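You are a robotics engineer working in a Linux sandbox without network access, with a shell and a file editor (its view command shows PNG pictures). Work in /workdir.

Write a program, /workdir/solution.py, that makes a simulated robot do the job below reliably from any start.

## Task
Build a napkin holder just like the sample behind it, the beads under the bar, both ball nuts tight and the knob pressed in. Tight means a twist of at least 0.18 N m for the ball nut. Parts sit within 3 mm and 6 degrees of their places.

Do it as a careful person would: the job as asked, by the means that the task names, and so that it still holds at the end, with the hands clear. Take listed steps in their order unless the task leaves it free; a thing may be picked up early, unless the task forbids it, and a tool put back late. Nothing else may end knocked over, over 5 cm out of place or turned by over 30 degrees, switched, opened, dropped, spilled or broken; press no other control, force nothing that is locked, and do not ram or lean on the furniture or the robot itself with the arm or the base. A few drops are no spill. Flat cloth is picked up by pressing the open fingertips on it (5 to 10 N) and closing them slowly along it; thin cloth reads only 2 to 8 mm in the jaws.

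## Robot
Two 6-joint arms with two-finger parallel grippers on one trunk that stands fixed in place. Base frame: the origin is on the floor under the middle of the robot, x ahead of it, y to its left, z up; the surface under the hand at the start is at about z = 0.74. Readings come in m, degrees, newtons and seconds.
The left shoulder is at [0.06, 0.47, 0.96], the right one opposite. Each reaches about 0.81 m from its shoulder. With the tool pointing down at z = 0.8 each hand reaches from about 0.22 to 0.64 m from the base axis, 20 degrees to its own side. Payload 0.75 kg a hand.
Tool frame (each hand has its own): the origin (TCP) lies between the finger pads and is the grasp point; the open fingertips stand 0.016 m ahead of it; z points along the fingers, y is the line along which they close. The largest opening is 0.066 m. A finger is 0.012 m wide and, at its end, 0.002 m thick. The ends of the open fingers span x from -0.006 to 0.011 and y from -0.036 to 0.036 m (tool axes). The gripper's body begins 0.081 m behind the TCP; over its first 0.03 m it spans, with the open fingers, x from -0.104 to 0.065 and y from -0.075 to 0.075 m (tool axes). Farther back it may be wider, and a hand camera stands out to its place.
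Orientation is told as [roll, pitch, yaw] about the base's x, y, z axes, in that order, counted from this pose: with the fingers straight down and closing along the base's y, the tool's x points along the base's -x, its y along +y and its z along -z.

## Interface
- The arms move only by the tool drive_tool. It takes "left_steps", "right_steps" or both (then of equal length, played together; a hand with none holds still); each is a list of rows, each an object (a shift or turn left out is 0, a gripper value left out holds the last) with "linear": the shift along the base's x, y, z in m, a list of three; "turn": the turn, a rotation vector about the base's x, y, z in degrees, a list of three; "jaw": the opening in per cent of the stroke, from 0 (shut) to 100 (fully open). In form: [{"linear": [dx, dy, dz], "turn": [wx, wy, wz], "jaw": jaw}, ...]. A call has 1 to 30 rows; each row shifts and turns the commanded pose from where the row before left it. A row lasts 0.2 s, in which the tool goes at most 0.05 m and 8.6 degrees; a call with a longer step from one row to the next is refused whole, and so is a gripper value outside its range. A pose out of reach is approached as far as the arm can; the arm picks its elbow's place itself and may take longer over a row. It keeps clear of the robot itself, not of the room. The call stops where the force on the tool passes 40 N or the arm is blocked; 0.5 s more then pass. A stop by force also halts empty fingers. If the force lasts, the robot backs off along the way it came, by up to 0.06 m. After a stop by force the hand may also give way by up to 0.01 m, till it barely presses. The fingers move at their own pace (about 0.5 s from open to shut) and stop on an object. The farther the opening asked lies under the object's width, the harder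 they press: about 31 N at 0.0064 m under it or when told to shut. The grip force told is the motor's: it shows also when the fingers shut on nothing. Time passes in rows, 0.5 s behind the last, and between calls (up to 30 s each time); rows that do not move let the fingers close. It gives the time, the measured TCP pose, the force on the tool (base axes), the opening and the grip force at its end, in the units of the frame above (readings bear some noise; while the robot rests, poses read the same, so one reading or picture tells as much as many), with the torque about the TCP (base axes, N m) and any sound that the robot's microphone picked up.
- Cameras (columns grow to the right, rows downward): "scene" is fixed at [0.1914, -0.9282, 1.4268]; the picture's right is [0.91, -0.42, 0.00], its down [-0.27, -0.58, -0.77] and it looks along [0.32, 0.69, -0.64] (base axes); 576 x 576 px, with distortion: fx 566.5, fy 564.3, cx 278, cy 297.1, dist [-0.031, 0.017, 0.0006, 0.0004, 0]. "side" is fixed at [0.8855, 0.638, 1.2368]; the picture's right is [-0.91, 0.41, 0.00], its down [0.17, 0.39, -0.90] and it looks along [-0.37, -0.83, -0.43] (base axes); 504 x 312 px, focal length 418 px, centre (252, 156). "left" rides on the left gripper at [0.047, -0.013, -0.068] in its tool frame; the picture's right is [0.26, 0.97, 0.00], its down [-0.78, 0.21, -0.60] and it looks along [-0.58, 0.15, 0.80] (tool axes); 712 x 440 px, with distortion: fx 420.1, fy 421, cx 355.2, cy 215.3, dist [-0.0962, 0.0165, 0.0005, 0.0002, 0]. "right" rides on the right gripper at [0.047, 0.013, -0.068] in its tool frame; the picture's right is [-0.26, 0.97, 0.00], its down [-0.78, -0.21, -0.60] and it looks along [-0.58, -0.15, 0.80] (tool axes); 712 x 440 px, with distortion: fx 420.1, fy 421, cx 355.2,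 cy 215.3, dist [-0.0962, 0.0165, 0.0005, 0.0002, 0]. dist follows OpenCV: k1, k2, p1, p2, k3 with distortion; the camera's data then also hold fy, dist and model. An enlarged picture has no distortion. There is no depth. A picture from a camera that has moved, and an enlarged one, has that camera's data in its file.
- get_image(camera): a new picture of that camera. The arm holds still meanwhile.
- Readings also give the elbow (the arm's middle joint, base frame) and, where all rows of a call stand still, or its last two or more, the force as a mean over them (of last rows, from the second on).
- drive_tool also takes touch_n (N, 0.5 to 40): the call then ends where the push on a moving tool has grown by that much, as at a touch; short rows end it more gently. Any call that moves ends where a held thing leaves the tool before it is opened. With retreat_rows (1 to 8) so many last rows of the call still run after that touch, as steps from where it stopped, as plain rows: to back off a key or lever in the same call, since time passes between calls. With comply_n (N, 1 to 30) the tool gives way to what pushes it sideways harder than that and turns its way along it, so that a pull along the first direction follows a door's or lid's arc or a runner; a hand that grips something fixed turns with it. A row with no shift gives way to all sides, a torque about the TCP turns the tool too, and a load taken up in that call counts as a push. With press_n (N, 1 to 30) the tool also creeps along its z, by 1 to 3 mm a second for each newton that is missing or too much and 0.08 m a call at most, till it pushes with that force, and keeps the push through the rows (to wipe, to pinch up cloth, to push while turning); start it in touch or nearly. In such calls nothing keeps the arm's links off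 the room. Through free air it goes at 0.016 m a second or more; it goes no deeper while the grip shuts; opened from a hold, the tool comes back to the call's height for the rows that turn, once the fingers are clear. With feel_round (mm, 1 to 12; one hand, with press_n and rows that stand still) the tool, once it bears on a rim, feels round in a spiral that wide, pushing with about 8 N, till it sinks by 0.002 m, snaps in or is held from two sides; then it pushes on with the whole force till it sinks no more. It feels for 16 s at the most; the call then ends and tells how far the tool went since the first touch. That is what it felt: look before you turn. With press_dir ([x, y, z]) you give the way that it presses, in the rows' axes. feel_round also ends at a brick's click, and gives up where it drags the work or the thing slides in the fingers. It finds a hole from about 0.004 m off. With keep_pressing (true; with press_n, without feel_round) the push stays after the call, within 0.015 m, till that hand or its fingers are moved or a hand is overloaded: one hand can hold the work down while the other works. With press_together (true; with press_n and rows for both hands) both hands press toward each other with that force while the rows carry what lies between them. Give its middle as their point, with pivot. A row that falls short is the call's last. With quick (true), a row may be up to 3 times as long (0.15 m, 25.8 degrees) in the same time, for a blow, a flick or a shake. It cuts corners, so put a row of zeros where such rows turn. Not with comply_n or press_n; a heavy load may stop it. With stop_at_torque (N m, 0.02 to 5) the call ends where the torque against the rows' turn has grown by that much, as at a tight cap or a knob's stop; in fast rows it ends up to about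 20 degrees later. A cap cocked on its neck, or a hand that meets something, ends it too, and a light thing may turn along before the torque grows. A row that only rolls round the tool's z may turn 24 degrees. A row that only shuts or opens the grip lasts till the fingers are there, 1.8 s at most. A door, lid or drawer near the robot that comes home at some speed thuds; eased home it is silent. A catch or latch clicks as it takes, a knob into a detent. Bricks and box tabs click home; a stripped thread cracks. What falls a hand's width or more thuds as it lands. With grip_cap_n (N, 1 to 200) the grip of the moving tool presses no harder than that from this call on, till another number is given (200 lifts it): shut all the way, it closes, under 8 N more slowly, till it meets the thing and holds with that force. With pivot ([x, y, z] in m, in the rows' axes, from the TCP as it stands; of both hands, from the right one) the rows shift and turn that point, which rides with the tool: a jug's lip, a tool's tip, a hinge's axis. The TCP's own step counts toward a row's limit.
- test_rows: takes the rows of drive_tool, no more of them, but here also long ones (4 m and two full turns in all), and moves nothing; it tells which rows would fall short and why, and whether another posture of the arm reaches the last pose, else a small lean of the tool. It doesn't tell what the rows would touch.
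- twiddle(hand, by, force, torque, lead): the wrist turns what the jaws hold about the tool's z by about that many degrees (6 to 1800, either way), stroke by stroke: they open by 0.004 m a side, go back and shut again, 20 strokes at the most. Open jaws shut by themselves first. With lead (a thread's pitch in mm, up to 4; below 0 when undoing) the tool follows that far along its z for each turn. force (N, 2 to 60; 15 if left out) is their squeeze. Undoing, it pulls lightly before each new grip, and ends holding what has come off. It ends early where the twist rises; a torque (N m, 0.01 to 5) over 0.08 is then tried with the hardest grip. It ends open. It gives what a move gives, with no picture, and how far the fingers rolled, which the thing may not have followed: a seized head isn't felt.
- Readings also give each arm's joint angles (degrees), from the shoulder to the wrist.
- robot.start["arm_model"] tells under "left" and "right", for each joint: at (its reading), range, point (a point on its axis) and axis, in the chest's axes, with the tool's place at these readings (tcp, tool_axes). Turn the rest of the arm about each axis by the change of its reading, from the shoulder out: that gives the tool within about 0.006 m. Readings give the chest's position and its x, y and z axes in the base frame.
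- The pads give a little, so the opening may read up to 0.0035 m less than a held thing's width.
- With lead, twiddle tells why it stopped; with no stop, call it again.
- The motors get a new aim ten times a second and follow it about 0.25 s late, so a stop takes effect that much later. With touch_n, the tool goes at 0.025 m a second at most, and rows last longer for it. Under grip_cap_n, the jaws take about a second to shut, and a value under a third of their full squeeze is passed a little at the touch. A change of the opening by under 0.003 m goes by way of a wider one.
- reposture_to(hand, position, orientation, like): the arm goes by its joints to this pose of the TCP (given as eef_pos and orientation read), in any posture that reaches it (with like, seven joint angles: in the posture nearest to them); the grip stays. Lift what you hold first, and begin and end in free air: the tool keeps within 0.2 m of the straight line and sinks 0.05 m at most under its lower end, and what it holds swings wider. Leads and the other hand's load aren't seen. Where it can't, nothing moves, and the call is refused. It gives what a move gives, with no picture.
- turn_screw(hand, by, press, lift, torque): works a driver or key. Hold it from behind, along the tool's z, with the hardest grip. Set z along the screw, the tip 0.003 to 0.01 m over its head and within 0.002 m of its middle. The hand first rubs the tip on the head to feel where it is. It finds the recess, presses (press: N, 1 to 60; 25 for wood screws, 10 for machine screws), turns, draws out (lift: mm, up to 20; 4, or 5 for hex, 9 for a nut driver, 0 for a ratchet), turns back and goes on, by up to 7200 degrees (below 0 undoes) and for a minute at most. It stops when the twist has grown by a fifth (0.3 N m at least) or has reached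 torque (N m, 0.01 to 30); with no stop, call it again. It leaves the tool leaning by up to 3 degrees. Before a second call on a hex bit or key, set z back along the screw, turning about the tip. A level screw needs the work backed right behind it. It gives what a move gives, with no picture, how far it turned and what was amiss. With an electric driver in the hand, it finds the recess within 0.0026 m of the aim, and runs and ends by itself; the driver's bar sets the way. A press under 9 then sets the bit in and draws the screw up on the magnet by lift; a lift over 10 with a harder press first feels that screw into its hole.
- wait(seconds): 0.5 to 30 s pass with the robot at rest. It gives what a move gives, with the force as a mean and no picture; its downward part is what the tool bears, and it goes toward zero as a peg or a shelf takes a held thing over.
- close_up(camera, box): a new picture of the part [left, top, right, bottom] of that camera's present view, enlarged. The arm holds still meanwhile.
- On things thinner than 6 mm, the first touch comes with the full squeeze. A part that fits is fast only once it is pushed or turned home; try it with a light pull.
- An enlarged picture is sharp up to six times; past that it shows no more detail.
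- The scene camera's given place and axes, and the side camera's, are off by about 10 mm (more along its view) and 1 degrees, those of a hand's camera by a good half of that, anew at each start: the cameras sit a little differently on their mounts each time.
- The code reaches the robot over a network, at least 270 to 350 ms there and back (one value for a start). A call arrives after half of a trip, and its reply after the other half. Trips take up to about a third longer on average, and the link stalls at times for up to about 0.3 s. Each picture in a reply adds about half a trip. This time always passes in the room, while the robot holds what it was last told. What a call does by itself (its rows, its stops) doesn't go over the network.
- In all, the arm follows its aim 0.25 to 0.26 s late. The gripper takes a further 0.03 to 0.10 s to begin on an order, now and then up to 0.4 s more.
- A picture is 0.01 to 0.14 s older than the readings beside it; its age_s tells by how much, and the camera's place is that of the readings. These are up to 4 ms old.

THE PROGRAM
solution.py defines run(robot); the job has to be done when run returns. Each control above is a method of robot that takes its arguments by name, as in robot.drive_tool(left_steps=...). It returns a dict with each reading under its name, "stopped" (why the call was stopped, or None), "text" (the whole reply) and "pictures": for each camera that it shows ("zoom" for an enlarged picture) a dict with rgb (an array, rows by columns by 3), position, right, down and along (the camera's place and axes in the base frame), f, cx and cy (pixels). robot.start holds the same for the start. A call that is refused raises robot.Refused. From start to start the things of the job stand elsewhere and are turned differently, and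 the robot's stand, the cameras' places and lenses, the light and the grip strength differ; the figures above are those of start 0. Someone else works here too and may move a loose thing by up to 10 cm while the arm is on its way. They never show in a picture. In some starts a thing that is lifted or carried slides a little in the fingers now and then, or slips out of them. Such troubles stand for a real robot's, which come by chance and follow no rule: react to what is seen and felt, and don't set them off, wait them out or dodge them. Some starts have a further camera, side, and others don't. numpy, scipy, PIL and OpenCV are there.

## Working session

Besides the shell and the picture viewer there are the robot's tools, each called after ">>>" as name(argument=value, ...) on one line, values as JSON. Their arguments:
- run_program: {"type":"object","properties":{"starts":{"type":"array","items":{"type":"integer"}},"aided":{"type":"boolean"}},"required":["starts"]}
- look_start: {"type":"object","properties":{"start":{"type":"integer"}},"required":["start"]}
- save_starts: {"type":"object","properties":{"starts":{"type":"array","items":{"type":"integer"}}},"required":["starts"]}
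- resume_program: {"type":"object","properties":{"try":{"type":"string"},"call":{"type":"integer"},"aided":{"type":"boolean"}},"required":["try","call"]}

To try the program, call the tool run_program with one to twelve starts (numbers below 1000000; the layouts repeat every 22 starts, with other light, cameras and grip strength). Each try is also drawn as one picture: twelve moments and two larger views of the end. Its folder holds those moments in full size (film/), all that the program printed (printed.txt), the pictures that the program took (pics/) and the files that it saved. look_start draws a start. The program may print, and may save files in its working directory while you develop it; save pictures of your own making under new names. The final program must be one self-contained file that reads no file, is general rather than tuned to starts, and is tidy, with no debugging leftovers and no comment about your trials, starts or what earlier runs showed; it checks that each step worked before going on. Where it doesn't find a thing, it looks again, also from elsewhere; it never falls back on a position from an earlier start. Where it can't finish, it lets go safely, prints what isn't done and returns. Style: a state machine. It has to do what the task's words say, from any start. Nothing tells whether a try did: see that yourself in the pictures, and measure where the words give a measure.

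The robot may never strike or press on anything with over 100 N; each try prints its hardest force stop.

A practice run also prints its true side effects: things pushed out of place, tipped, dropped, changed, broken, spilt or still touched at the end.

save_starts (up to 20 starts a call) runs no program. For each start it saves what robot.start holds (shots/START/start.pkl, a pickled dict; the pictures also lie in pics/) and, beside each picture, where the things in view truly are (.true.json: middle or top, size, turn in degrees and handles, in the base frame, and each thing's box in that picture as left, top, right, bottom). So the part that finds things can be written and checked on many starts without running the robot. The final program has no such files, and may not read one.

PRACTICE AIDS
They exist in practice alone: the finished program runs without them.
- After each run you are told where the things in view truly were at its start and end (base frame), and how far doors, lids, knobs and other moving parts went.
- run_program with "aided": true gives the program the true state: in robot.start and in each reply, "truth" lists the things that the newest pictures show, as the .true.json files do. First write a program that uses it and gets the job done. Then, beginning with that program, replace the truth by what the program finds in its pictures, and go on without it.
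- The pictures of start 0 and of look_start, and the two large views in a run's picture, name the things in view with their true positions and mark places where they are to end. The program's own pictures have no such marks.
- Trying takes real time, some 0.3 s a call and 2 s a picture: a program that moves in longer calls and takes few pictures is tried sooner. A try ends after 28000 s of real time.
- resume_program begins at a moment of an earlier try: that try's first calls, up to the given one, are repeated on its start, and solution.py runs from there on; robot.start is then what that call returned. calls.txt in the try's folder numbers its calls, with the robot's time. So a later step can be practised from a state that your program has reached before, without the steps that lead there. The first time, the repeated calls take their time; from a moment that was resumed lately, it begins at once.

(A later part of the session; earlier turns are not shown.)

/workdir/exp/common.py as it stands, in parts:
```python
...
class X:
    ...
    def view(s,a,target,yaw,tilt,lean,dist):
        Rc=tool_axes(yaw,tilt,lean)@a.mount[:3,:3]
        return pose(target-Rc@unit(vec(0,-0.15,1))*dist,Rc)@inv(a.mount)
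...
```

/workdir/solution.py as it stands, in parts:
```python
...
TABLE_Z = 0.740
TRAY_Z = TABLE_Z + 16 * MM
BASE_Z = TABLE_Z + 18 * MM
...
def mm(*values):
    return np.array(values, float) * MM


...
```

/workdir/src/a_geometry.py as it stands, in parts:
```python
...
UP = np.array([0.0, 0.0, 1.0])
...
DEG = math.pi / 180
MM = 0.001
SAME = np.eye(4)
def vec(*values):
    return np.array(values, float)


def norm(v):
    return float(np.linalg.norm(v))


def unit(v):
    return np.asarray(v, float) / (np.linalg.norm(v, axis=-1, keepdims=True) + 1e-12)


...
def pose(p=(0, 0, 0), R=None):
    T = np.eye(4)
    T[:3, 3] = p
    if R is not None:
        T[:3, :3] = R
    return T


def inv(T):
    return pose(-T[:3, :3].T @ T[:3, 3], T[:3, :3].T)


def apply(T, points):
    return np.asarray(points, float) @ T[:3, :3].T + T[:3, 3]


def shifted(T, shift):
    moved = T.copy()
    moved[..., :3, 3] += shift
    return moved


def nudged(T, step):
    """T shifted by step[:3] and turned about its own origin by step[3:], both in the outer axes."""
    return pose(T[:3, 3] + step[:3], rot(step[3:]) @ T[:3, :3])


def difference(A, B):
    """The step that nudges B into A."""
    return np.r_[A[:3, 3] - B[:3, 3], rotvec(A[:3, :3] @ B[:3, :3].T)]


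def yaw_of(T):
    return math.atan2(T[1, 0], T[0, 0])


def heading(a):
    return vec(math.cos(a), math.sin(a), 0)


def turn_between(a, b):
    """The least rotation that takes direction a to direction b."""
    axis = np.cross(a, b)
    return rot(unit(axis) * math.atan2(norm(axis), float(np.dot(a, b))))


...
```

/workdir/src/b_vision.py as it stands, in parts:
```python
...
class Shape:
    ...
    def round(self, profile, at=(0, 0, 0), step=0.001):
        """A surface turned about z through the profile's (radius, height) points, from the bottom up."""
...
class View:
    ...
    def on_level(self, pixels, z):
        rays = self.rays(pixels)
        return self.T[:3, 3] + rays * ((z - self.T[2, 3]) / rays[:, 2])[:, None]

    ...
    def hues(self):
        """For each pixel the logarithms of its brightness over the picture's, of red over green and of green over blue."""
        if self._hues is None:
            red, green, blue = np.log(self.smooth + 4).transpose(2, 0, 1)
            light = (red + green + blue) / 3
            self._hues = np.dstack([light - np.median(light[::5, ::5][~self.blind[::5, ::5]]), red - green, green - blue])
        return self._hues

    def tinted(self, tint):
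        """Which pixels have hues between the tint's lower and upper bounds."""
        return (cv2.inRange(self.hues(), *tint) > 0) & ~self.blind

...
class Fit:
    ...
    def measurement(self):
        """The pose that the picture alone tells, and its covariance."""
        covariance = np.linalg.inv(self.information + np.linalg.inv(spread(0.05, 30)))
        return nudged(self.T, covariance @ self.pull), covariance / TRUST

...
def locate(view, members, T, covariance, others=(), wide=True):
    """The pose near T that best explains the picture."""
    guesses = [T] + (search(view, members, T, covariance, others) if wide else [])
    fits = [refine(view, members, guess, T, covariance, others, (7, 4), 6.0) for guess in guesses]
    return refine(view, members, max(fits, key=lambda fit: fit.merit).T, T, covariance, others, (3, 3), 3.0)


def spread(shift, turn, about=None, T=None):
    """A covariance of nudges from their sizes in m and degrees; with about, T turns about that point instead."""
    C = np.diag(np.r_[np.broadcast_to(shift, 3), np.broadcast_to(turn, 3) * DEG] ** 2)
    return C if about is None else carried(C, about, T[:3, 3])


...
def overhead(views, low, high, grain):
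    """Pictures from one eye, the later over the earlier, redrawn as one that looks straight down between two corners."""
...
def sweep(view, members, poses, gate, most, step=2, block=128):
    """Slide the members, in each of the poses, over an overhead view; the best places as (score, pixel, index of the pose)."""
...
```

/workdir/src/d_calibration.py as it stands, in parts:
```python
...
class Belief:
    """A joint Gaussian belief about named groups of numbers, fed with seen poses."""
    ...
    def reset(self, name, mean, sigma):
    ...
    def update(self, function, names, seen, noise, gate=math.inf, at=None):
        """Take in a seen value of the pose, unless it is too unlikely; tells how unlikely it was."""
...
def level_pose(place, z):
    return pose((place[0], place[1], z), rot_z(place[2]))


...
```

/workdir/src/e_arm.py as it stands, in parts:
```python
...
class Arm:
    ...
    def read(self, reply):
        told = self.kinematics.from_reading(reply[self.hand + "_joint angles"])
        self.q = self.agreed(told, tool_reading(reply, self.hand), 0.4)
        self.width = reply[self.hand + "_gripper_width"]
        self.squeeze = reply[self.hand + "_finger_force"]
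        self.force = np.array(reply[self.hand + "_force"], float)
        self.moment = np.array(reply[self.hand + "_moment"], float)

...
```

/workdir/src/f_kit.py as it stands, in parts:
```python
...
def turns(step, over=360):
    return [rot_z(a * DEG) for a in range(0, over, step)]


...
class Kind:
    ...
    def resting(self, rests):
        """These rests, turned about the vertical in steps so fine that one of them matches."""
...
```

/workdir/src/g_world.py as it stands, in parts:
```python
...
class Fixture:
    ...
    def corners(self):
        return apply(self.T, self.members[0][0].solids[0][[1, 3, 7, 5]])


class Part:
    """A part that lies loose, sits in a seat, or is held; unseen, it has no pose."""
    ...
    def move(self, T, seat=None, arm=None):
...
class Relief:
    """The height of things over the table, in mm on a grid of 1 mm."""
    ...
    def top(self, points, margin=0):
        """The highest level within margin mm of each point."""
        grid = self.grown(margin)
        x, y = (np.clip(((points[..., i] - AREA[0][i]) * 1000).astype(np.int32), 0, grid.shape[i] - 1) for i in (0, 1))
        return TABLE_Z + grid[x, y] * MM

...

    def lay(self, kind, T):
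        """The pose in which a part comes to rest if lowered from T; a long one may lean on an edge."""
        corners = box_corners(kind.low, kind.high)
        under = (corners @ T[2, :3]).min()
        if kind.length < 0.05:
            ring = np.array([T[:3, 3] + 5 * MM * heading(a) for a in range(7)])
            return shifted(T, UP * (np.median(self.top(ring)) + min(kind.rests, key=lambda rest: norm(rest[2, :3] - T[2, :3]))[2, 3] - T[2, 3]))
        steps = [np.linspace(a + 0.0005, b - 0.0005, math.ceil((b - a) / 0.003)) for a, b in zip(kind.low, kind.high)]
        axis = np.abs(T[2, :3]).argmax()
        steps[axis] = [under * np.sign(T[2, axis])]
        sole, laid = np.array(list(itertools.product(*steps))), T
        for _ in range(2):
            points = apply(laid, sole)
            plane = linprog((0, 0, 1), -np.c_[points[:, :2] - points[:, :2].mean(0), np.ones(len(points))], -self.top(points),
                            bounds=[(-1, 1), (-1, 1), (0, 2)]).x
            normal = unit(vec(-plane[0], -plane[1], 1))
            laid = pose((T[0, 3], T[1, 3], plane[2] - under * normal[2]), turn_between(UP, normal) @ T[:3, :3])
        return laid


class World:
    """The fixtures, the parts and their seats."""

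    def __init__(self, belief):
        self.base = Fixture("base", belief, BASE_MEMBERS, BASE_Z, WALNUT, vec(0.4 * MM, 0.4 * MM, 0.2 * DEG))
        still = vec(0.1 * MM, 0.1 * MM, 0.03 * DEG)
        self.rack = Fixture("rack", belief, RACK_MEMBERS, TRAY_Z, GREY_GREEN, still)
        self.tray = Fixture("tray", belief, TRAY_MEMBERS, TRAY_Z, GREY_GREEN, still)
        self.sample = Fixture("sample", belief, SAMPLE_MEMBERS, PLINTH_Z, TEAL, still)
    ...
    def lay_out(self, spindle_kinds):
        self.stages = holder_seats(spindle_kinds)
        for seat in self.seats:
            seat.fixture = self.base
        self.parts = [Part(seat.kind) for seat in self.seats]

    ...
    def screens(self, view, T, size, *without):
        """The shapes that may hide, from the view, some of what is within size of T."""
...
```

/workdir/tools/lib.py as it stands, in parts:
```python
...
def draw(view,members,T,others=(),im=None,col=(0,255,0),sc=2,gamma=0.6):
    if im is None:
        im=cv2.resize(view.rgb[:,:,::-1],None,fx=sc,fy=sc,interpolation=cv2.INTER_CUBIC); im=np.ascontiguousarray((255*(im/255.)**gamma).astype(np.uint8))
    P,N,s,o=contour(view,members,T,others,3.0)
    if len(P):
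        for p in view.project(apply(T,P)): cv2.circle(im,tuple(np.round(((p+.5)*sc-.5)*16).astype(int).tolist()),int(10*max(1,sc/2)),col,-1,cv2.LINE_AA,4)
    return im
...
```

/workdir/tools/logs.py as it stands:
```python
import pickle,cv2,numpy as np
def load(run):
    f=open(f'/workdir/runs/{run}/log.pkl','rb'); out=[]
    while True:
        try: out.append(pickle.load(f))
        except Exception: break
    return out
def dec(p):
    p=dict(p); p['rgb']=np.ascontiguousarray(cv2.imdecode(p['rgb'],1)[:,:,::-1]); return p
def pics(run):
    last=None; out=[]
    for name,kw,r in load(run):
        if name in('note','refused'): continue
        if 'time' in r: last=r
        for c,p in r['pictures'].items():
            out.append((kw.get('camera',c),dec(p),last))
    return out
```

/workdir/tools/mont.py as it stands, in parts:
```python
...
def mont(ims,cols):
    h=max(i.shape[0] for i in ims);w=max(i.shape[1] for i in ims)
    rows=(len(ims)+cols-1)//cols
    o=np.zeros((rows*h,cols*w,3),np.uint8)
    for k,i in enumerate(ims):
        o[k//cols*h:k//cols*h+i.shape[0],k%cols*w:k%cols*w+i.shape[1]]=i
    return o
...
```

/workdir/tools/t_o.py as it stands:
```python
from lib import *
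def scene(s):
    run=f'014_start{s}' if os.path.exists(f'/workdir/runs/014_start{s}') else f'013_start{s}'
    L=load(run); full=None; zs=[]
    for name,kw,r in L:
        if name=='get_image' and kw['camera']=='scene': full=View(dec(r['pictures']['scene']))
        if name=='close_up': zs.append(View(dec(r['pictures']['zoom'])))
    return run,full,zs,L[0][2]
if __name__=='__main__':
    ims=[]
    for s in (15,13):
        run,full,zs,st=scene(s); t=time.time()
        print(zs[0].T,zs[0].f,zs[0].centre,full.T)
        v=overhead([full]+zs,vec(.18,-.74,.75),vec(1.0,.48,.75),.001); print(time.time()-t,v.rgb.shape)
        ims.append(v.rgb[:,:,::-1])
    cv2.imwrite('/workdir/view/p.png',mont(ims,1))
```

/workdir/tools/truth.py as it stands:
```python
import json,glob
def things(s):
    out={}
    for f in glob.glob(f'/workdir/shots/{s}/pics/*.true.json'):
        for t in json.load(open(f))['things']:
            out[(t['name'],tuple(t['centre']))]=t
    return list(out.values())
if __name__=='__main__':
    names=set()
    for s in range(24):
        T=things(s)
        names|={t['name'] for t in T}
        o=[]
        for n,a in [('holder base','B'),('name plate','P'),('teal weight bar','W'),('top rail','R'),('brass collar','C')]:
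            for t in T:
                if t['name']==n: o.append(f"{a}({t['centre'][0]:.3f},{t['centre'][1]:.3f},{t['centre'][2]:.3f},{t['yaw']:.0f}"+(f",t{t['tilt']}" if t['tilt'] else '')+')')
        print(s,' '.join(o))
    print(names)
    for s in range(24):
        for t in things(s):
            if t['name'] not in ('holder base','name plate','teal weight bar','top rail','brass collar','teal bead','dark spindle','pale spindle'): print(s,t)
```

View /workdir/view/p.png

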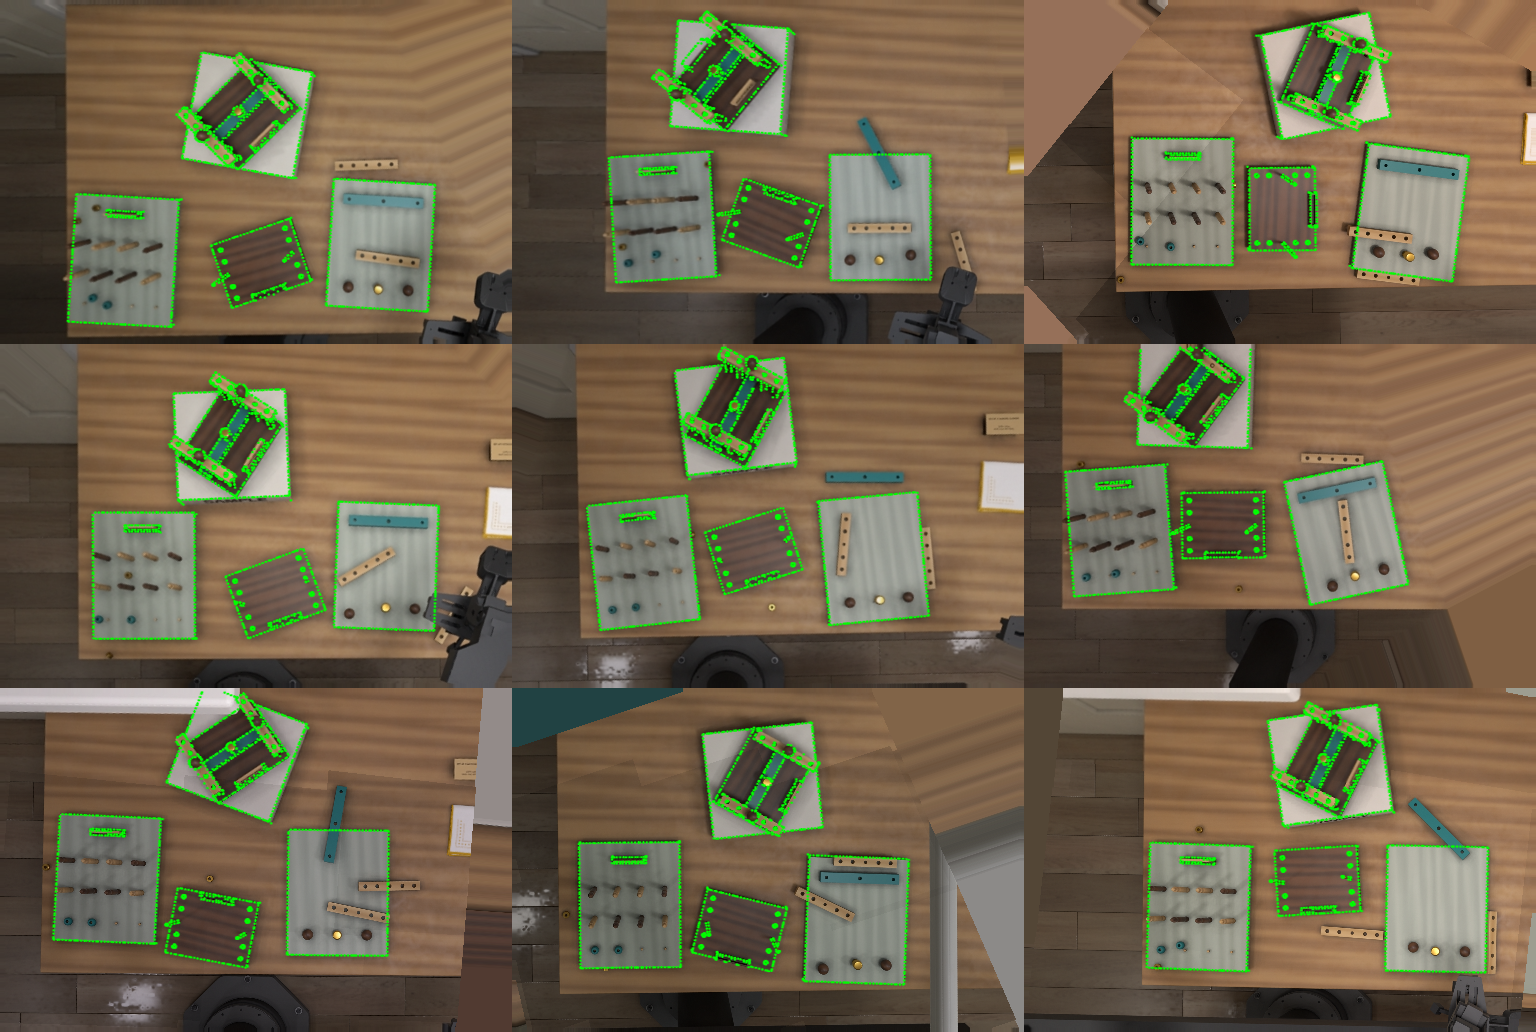

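```bash
cd /workdir; cat > src/h_finding.py <<'E'


# ---------------------------------------------------------------- finding things in pictures

JITTER = [mm(0, 0, 0), mm(4, 0, 0), mm(-4, 0, 0), mm(0, 4, 0), mm(0, -4, 0)]


def around(point, distance):
    """The corners of the square of table that reaches that far from the point."""
    return vec(point[0] - distance, point[1] - distance, TABLE_Z), vec(point[0] + distance, point[1] + distance, TRAY_Z)


def share(view, tint, size):
    """For each pixel, how much of the square of that many pixels around it has the tint."""
    return cv2.blur(view.tinted(tint).astype(np.float32), (size, size))


def colouring(view, shape, T, tint):
    """How much of what the shape covers at T has the tint."""
    covered = view.covered(shape.solids, T) & ~view.blind
    return float(view.tinted(tint)[covered].mean()) if covered.any() else 0.0


def spot_fixture(views, fixture, members, corners, taken):
    """The best fit of a fixture between two corners that lies on none of the fixtures taken, or None."""
    coarse = overhead(views, corners[0] - mm(150, 150, 0), corners[1] + mm(150, 150, 0), 0.003)
    if fixture.tint is TEAL:
        gate = share(coarse, TEAL, 25) > 0.02
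    else:
        gate = share(coarse, fixture.tint, 35) > 0.35
    for other in taken:
        gate &= ~coarse.covered(other.members[0][0].solids, other.T)
    poses = [pose((0, 0, fixture.level), R) for R in turns(4, 180)]
    fits = []
    for _, pixel, index in sweep(coarse, members, poses, gate, 5):
        T = pose(coarse.on_level(pixel, fixture.level)[0], poses[index][:3, :3])
        if all(norm((T - fit.T)[:2, 3]) > 0.02 for fit in fits):
            fine = overhead(views, *around(T[:3, 3], 0.23), 0.0015)
            both = [locate(fine, members, T @ pose(R=R), spread((0.005, 0.005, 0.004), (0.7, 0.7, 2))) for R in HALF_TURNS[:2]]
            fits.append(max(both, key=lambda fit: fit.merit))
            if fits[-1].support > 0.8:
                break
    return max((fit for fit in fits if fit.support > 0.6 and fit.count > 100), key=lambda fit: fit.merit, default=None)


def match_part(view, world, part, T, doubt, wide=True):
    """Fit a part near T; the fit's worth joins how well its edges and its colour agree."""
    fit = locate(view, part.members, T, doubt, world.screens(view, T, part.kind.length / 2 + 0.01, part), wide)
    colour = colouring(view, part.kind.shape, fit.T, part.kind.tint)
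    fit.worth = fit.support * min(1.0, 0.4 + colour) * min(1.0, 0.5 + fit.count / 50) - 0.008 * fit.cost
    return fit


def identify(view, world, relief, part, pixel, turned):
    """The best fit of a loose part whose middle is seen near the pixel, turned about as the pose turned tells."""
    kind, guesses, fits = part.kind, [], []
    for level, shift in itertools.product((TABLE_Z, TRAY_Z), JITTER):
        T = relief.lay(kind, pose(view.on_level(pixel, level + turned[2, 3])[0] + shift, turned[:3, :3]))
        T = pose(view.on_level(pixel, T[2, 3])[0], T[:3, :3])
        if all(abs(T[2, 3] - other[2, 3]) > 0.003 or norm(difference(T, other)[3:]) > 5 * DEG for other in guesses):
            guesses.append(T)
    for T in guesses:
        tilt = 0.3 if np.abs(T[2, :3]).max() > 0.9999 else 4
        fit = match_part(view, world, part, T, spread((0.003, 0.003, 0.001), (tilt, tilt, 2 if kind.length > 0.05 else 8)),
                         kind.length > 0.1)
        rest = min((abs(relief.lay(kind, shifted(fit.T, shift / 2))[2, 3] - fit.T[2, 3]) for shift in JITTER))
        fit.worth -= min(0.3, 20 * max(rest - 0.003, 0))
        fits.append(fit)
    return max(fits, key=lambda fit: fit.worth)


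def spot_part(view, world, part, rests, most):
    """The fits of a loose part in an overhead view, the best first, away from all the other parts that are known."""
    kind = part.kind
    gate = share(view, kind.tint, 9) > 0.3
    for thing in world.things(part, world.base, world.rack, world.tray):
        for shape, M in thing.members:
            gate &= ~view.covered(shape.solids, thing.T @ M)
    poses = kind.resting(rests)
    places = sweep(view, part.members, [shifted(T, UP * (TABLE_Z + 0.008)) for T in poses], gate, most)
    relief = Relief(world.things(part)) if places else None
    return sorted((identify(view, world, relief, part, pixel, poses[index]) for _, pixel, index in places),
                  key=lambda fit: -fit.worth)
E
cd tools; cat > t_parts.py <<'E'
from lib import *
from t_o import scene
from truth import things
NAMES={'teal bead':BEAD,'brass collar':COLLAR,'top rail':RAIL,'teal weight bar':BAR}
def setup(s):
    run,full,zs,st=scene(s); views=[full]+zs
    B=Belief(); W=World(B); W.lay_out([DARK_SPINDLE,PALE_SPINDLE,PALE_SPINDLE,DARK_SPINDLE]*2); taken=[]
    B.reset('scene',np.zeros(6),np.r_[.01,.01,.015,vec(1,1,1)*DEG]); told=full.T.copy(); cam=lambda e:nudged(told,e)
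    for fx,mem in ((W.sample,SAMPLE_MEMBERS),(W.rack,RACK_MEMBERS+[(s.kind.shape,s.local) for s in W.stores]),(W.tray,TRAY_MEMBERS),(W.base,BASE_MEMBERS)):
        f=spot_fixture(views,fx,mem,(vec(.25,-.6,.75),vec(.95,.4,.75)),taken)
        B.reset(fx.name,vec(*f.T[:2,3],yaw_of(f.T)),vec(.05,.05,.1)); taken.append(fx); fx.fit=f
    for fx in taken:
        M,R=fx.fit.measurement(); B.update(lambda e,p:told@inv(cam(e))@level_pose(p,fx.level),['scene',fx.name],M,R+spread(.0005,.1))
    tr=things(s); b=[t for t in tr if t['name']=='holder base'][0]
    B.update(lambda p:level_pose(p,BASE_Z),['base'],level_pose(vec(*b['centre'][:2],b['yaw']*DEG),BASE_Z),spread(.0005,.3))
    for v in views: v.T=cam(B['scene'])
    return W,views,tr
if __name__=='__main__':
  ims=[]
  for s in map(int,sys.argv[1:]):
    W,views,tr=setup(s); t0=time.time(); v=overhead(views,vec(.16,-.78,.74),vec(.84,.5,.756),.001); print(s,[round(f.fit.support,2) for f in W.fixtures])
    free=lambda k:[p for p in W.parts if p.kind is k and p.local is None]
    o=[]
    for seat in W.stores:
        p=free(seat.kind)[0] if free(seat.kind) else free(DARK_SPINDLE)[0]
        f=locate(v,p.members,seat.T,spread(.001,.5),wide=False); p.move(seat.T,seat); h=np.median(v.hues()[v.covered(p.kind.shape.solids,seat.T)],0); o.append('%.2f(%.1f %.2f)'%(f.support,h[0],h[2]))
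    print('  rack',*o)
    im=v.rgb[:,:,::-1].copy()
    for k in (BAR,RAIL,NUT,KNOB,BEAD,COLLAR):
        for rests in ((k.rests[:1],k.rests[1:]) if k is not COLLAR else (k.rests,)):
            if not free(k) or not rests: continue
            t=time.time(); fits=spot_part(v,W,free(k)[0],rests,5); o=[]
            for f in fits:
                ok=f.worth>.55 and free(k) and all(norm((p.T-f.T)[:2,3])>.014 for p in W.parts if p.local is not None and not p.seat)
                e=''
                if ok:
                    free(k)[0].move(f.T); im=draw(v,[(k.shape,SAME)],f.T,im=im,sc=1)
                    c=[t for t in tr if NAMES.get(t['name']) is k and norm(f.T[:3,3]-t['centre'])<.03]
                    e='*t%.0f'%(math.acos(min(1,abs(f.T[2,2])))/DEG)+(' e%.0f/%s'%(norm(f.T[:3,3]-c[0]['centre'])*1e3,c[0]['tilt']) if c else '')
                o.append('%.2f%s'%(f.worth,e))
            print('  %-8s'%k.name,' | '.join(o),' %.1fs'%(time.time()-t))
    print('  missing',[p.kind.name for p in W.parts if p.local is None],'%.1fs'%(time.time()-t0))
    ims.append(cv2.resize(im,None,fx=.62,fy=.62,interpolation=cv2.INTER_AREA))
  cv2.imwrite('/workdir/view/p.png',mont(ims,2))
E
python3 t_parts.py 3 11 12 15 16 20
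```

```text
3 [0.91, 0.86, 0.98, 0.9]
  rack 0.81(-0.3 0.34) 0.87(-0.7 0.16) 0.86(-0.7 0.17) 0.86(-0.2 0.35) 0.89(-0.7 0.15) 0.81(-0.4 0.34) 0.83(-0.3 0.33) 0.79(-0.6 0.18) 0.89(-0.1 0.31)
  bar      0.92*t0 e4/0 | 0.89 | 0.63 | 0.62 | 0.61  1.2s
  rail     0.97*t0 e3/0 | 0.95*t0 e3/0 | 0.94 | 0.70 | 0.70  1.6s
  ball nut 1.00*t0 | 0.99*t0 | 0.69 | 0.69 | 0.45  0.1s
  knob     0.95*t0 | 0.41 | 0.21 | 0.20 | 0.13  0.1s
  bead     0.83*t0 e3/0 | 0.81*t0 e3/0 | 0.19 | 0.17  0.1s
  collar   0.92*t0 | 0.60*t90 | 0.58 | 0.57 | 0.48  0.2s
  missing [] 3.7s
11 [0.9, 0.85, 0.97, 0.9]
  rack 0.78(-0.0 0.34) 0.85(-0.7 0.19) 0.76(-0.8 0.18) 0.74(0.3 0.36) 0.78(-0.6 0.21) 0.78(-0.0 0.33) 0.78(-0.1 0.34) 0.81(-0.7 0.24) 0.89(-0.1 0.32)
  bar      0.72*t1 e1/9 | 0.70 | 0.64 | 0.54 | 0.40  1.2s
  rail     0.98*t0 e1/0 | 0.97*t0 e1/0 | 0.72 | 0.72 | 0.70  1.6s
  ball nut 1.00*t0 | 1.00*t0 | 0.54 | 0.51 | 0.50  0.1s
  knob     0.98*t0 | 0.40 | 0.32 | 0.26 | 0.20  0.1s
  bead     0.82*t0 e2/0 | 0.78*t0 e3/0 | 0.30 | 0.25 | 0.06  0.1s
  collar   0.95*t0 | 0.70*t0 e2/0 | 0.66 | 0.56 | 0.54  0.1s
  missing [] 3.5s
12 [0.86, 0.86, 0.94, 0.81]
  rack 0.79(0.0 0.31) 0.78(-0.6 0.14) 0.83(-0.7 0.13) 0.71(-0.1 0.31) 0.81(-0.5 0.17) 0.79(-0.0 0.30) 0.77(-0.0 0.30) 0.77(-0.6 0.18) 0.89(0.1 0.28)
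  bar      0.72*t9 e1/9 | 0.69 | 0.65 | 0.62 | 0.36  1.0s
  rail     0.99*t0 e0/0 | 0.72*t0 e30/0 | 0.71 | 0.68 | 0.67  1.6s
  ball nut 1.00*t0 | 1.00*t0 | 0.52 | 0.49 | 0.30  0.1s
  knob     1.00*t0 | 0.41 | 0.40 | 0.28 | 0.24  0.1s
  bead     0.78*t0 e1/0 | 0.74*t0 e2/0 | 0.11  0.1s
  collar   1.00*t0 | 0.94*t0 e2/0 | 0.77 | 0.67 | 0.57  0.2s
  missing [] 3.4s
15 [0.91, 0.84, 0.93, 0.9]
  rack 0.81(-0.2 0.34) 0.85(-0.7 0.16) 0.87(-0.7 0.16) 0.83(-0.2 0.35) 0.76(-0.5 0.16) 0.85(-0.1 0.32) 0.81(-0.2 0.34) 0.83(-0.7 0.18) 0.92(-0.2 0.32)
  bar      0.90*t1 e3/0 | 0.84 | 0.84 | 0.63 | 0.63  1.1s
  rail     0.94*t1 e3/0 | 0.91*t1 e3/0 | 0.71 | 0.70 | 0.63  1.5s
  ball nut 1.00*t0 | 1.00*t0 | 0.47 | 0.44 | 0.38  0.1s
  knob     0.95*t0 | 0.39 | 0.13 | 0.11  0.1s
  bead     0.80*t0 e2/0 | 0.79*t0 e3/0 | 0.10  0.1s
  collar   0.92*t0 | 0.60*t90 | 0.58 | 0.53 | 0.47  0.2s
  missing [] 3.4s
16 [0.93, 0.88, 1.0, 0.84]
  rack 0.79(-0.0 0.36) 0.83(-0.5 0.19) 0.82(-0.6 0.19) 0.78(0.1 0.37) 0.77(-0.7 0.23) 0.76(0.2 0.34) 0.84(0.2 0.34) 0.77(-0.5 0.27) 0.87(0.0 0.33)
  bar      0.87*t0 e2/0 | 0.83 | 0.80 | 0.60 | 0.59  1.1s
  rail     0.97*t9 e10/0 | 0.91 | 0.86 | 0.69*t1 e27/0 | 0.62  1.6s
  ball nut 1.00*t0 | 1.00*t0 | 0.49 | 0.46 | 0.41  0.1s
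  knob     0.96*t0 | 0.41 | 0.32 | 0.29 | 0.28  0.1s
  bead     0.83*t0 e3/0 | 0.79*t0 e3/0 | 0.28 | 0.20  0.1s
  collar   1.00*t0 e2/0 | 0.97*t0 | 0.61 | 0.61 | 0.60  0.1s
  missing [] 3.4s
20 [0.9, 0.87, 0.96, 0.81]
  rack 0.75(-0.0 0.36) 0.84(-0.6 0.19) 0.86(-0.7 0.18) 0.82(-0.1 0.36) 0.84(-0.5 0.21) 0.79(-0.0 0.34) 0.78(-0.0 0.34) 0.79(-0.6 0.23) 0.89(0.2 0.33)
  bar      0.77*t8 e1/8 | 0.74 | 0.71 | 0.58 | 0.43  1.2s
  rail     0.94*t0 e1/0 | 0.73*t34 e2/36 | 0.71 | 0.68 | 0.65  1.8s
  ball nut 1.00*t0 | 1.00*t0 | 0.51 | 0.47 | 0.37  0.1s
  knob     0.96*t0 | 0.36 | 0.32 | 0.22 | 0.17  0.1s
  bead     0.82*t0 e2/0 | 0.81*t0 e2/0 | 0.27 | 0.18 | 0.17  0.1s
  collar   0.96*t0 e2/0 | 0.87*t0 | 0.72 | 0.52 | 0.47  0.2s
  missing [] 4.0s
```

```bash
cd /workdir; python3 - <<'E'
p='src/g_world.py'; s=open(p).read()
i=s.index('    def lay(self'); j=s.index('class World')
s=s[:i]+'''    def lay(self, kind, T):
        """The pose in which a part comes to rest if lowered from T; a long one may lean on an edge."""
        rest = max(kind.rests, key=lambda rest: (kind.alike[:, :3, :3] @ rest[2, :3] @ T[2, :3]).max())
        ups = kind.alike[:, :3, :3] @ rest[2, :3]
        up = ups[(ups @ T[2, :3]).argmax()]
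        level = pose(T[:3, 3], turn_between(T[:3, :3] @ up, UP) @ T[:3, :3])
        if kind.length < 0.08:
            ring = np.array([T[:3, 3] + 5 * MM * heading(a) for a in range(7)])
            return shifted(level, UP * (np.median(self.top(ring)) + rest[2, 3] - T[2, 3]))
        steps = [np.linspace(a + 0.0005, b - 0.0005, math.ceil((b - a) / 0.003)) for a, b in zip(kind.low, kind.high)]
        steps[np.abs(up).argmax()] = [0.0]
        sole, laid = np.array(list(itertools.product(*steps))) - up * rest[2, 3], level
        for _ in range(2):
            points = apply(laid, sole)
            plane = linprog((0, 0, 1), -np.c_[points[:, :2] - points[:, :2].mean(0), np.ones(len(points))], -self.top(points),
                            bounds=[(-1, 1), (-1, 1), (0, 2)]).x
            normal = unit(vec(-plane[0], -plane[1], 1))
            laid = pose((T[0, 3], T[1, 3], plane[2] + rest[2, 3] * normal[2]), turn_between(UP, normal) @ level[:3, :3])
        return laid


'''+s[j:]
open(p,'w').write(s)
p='src/h_finding.py'; s=open(p).read()
s=s.replace('''    gate = share(view, kind.tint, 9) > 0.3
    for thing in world.things(part, world.base, world.rack, world.tray):
        for shape, M in thing.members:
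            gate &= ~view.covered(shape.solids, thing.T @ M)
''','''    known = view.covered([apply(thing.T @ M, corners) for thing in world.things(part, world.base, world.rack, world.tray)
                          for shape, M in thing.members for corners in shape.solids], SAME)
    known = cv2.dilate(known.astype(np.uint8), np.ones((5, 5), np.uint8)) > 0
    gate = (cv2.blur((view.tinted(kind.tint) & ~known).astype(np.float32), (9, 9)) > 0.3) & ~known
''')
open(p,'w').write(s)
p='tools/t_parts.py'; s=open(p).read()
i=s.index("    for k in (BAR"); j=s.index("    print('  missing'")
s=s[:i]+'''    for k in (BAR,RAIL,NUT,KNOB,BEAD,COLLAR):
        o=[]
        for p in free(k)+[Part(k)]:
            best=None
            for rests in ((k.rests[:1],k.rests[1:]) if k.length>.05 else (k.rests,)):
                if best and best.worth>.85: break
                best=max(spot_part(v,W,p,rests,3)+([best] if best else []),key=lambda f:f.worth,default=None)
            if best is None: o.append('none'); continue
            f=best; real=p in W.parts
            if real: p.move(f.T)
            if real or f.worth>.5: im=draw(v,[(k.shape,SAME)],f.T,im=im,sc=1,col=(0,255,0) if real else (0,0,255))
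            c=[t for t in tr if NAMES.get(t['name']) is k and norm(f.T[:3,3]-t['centre'])<.03]
            o.append(('%.2f' if real else '(%.2f')%f.worth+(' t%.0f'%(math.acos(min(1,abs(f.T[2,2])))/DEG)+(' e%.0f/%s'%(norm(f.T[:3,3]-c[0]['centre'])*1e3,c[0]['tilt']) if c else '') if real else ')'))
        print('  '+k.name+':',', '.join(o),end='')
    print()
'''+s[j:]
s=s.replace("    print('  rack',*o)\n","")
open(p,'w').write(s)
E
cd tools; python3 t_parts.py 3 11 12 15 16 20 & python3 - <<'E'
E
wait
```

```text
3 [0.91, 0.86, 0.98, 0.9]
  bar: 0.92 t0 e4/0, (0.12)  rail: 0.97 t0 e3/0, 0.95 t0 e3/0, (0.60)  ball nut: 1.00 t0, 0.99 t0, (0.56)  knob: 0.95 t0, (0.58)  bead: 0.83 t0 e3/0, 0.81 t0 e3/0, none  collar: 0.92 t0, 0.60 t90, (0.61)
  missing [] 10.3s
11 [0.9, 0.85, 0.97, 0.9]
  bar: 0.99 t11 e1/9, (0.15)  rail: 0.98 t0 e1/0, 0.97 t0 e1/0, (0.62)  ball nut: 1.00 t0, 1.00 t0, (0.56)  knob: 0.98 t0, (0.47)  bead: 0.82 t0 e2/0, 0.78 t0 e3/0, none  collar: 0.95 t0, 0.70 t0 e2/0, (0.66)
  missing [] 10.0s
12 [0.86, 0.86, 0.94, 0.81]
  bar: 0.97 t9 e1/9, none  rail: 0.99 t0 e0/0, 0.97 t13 e0/12, (0.57)  ball nut: 1.00 t0, 1.00 t0, (0.52)  knob: 1.00 t0, (0.50)  bead: 0.78 t0 e1/0, 0.75 t0 e2/0, none  collar: 1.00 t0, 0.94 t0 e2/0, (0.77)
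  missing [] 8.0s
15 [0.91, 0.84, 0.93, 0.9]
  bar: 0.90 t1 e3/0, none  rail: 0.94 t1 e3/0, 0.91 t1 e3/0, (0.75)  ball nut: 1.00 t0, 1.00 t0, (0.55)  knob: 0.95 t0, (0.49)  bead: 0.80 t0 e2/0, 0.79 t0 e3/0, none  collar: 0.92 t0, 0.60 t90, (0.58)
  missing [] 8.3s
16 [0.93, 0.88, 1.0, 0.84]
  bar: 0.87 t0 e2/0, (0.23)  rail: 0.97 t9 e10/0, 0.96 t90 e1/90, (0.68)  ball nut: 1.00 t0, 1.00 t0, (0.49)  knob: 0.96 t0, (0.45)  bead: 0.83 t0 e3/0, 0.79 t0 e3/0, none  collar: 1.00 t0 e2/0, 0.97 t0, (0.61)
  missing [] 13.0s
20 [0.9, 0.87, 0.96, 0.81]
  bar: 0.95 t8 e1/8, (0.13)  rail: 0.94 t0 e1/0, 0.94 t34 e2/36, (0.67)  ball nut: 1.00 t0, 1.00 t0, (0.51)  knob: 0.82 t0, (0.48)  bead: 0.82 t0 e2/0, 0.81 t0 e2/0, none  collar: 0.96 t0 e2/0, 0.87 t0, (0.72)
  missing [] 9.8s
```

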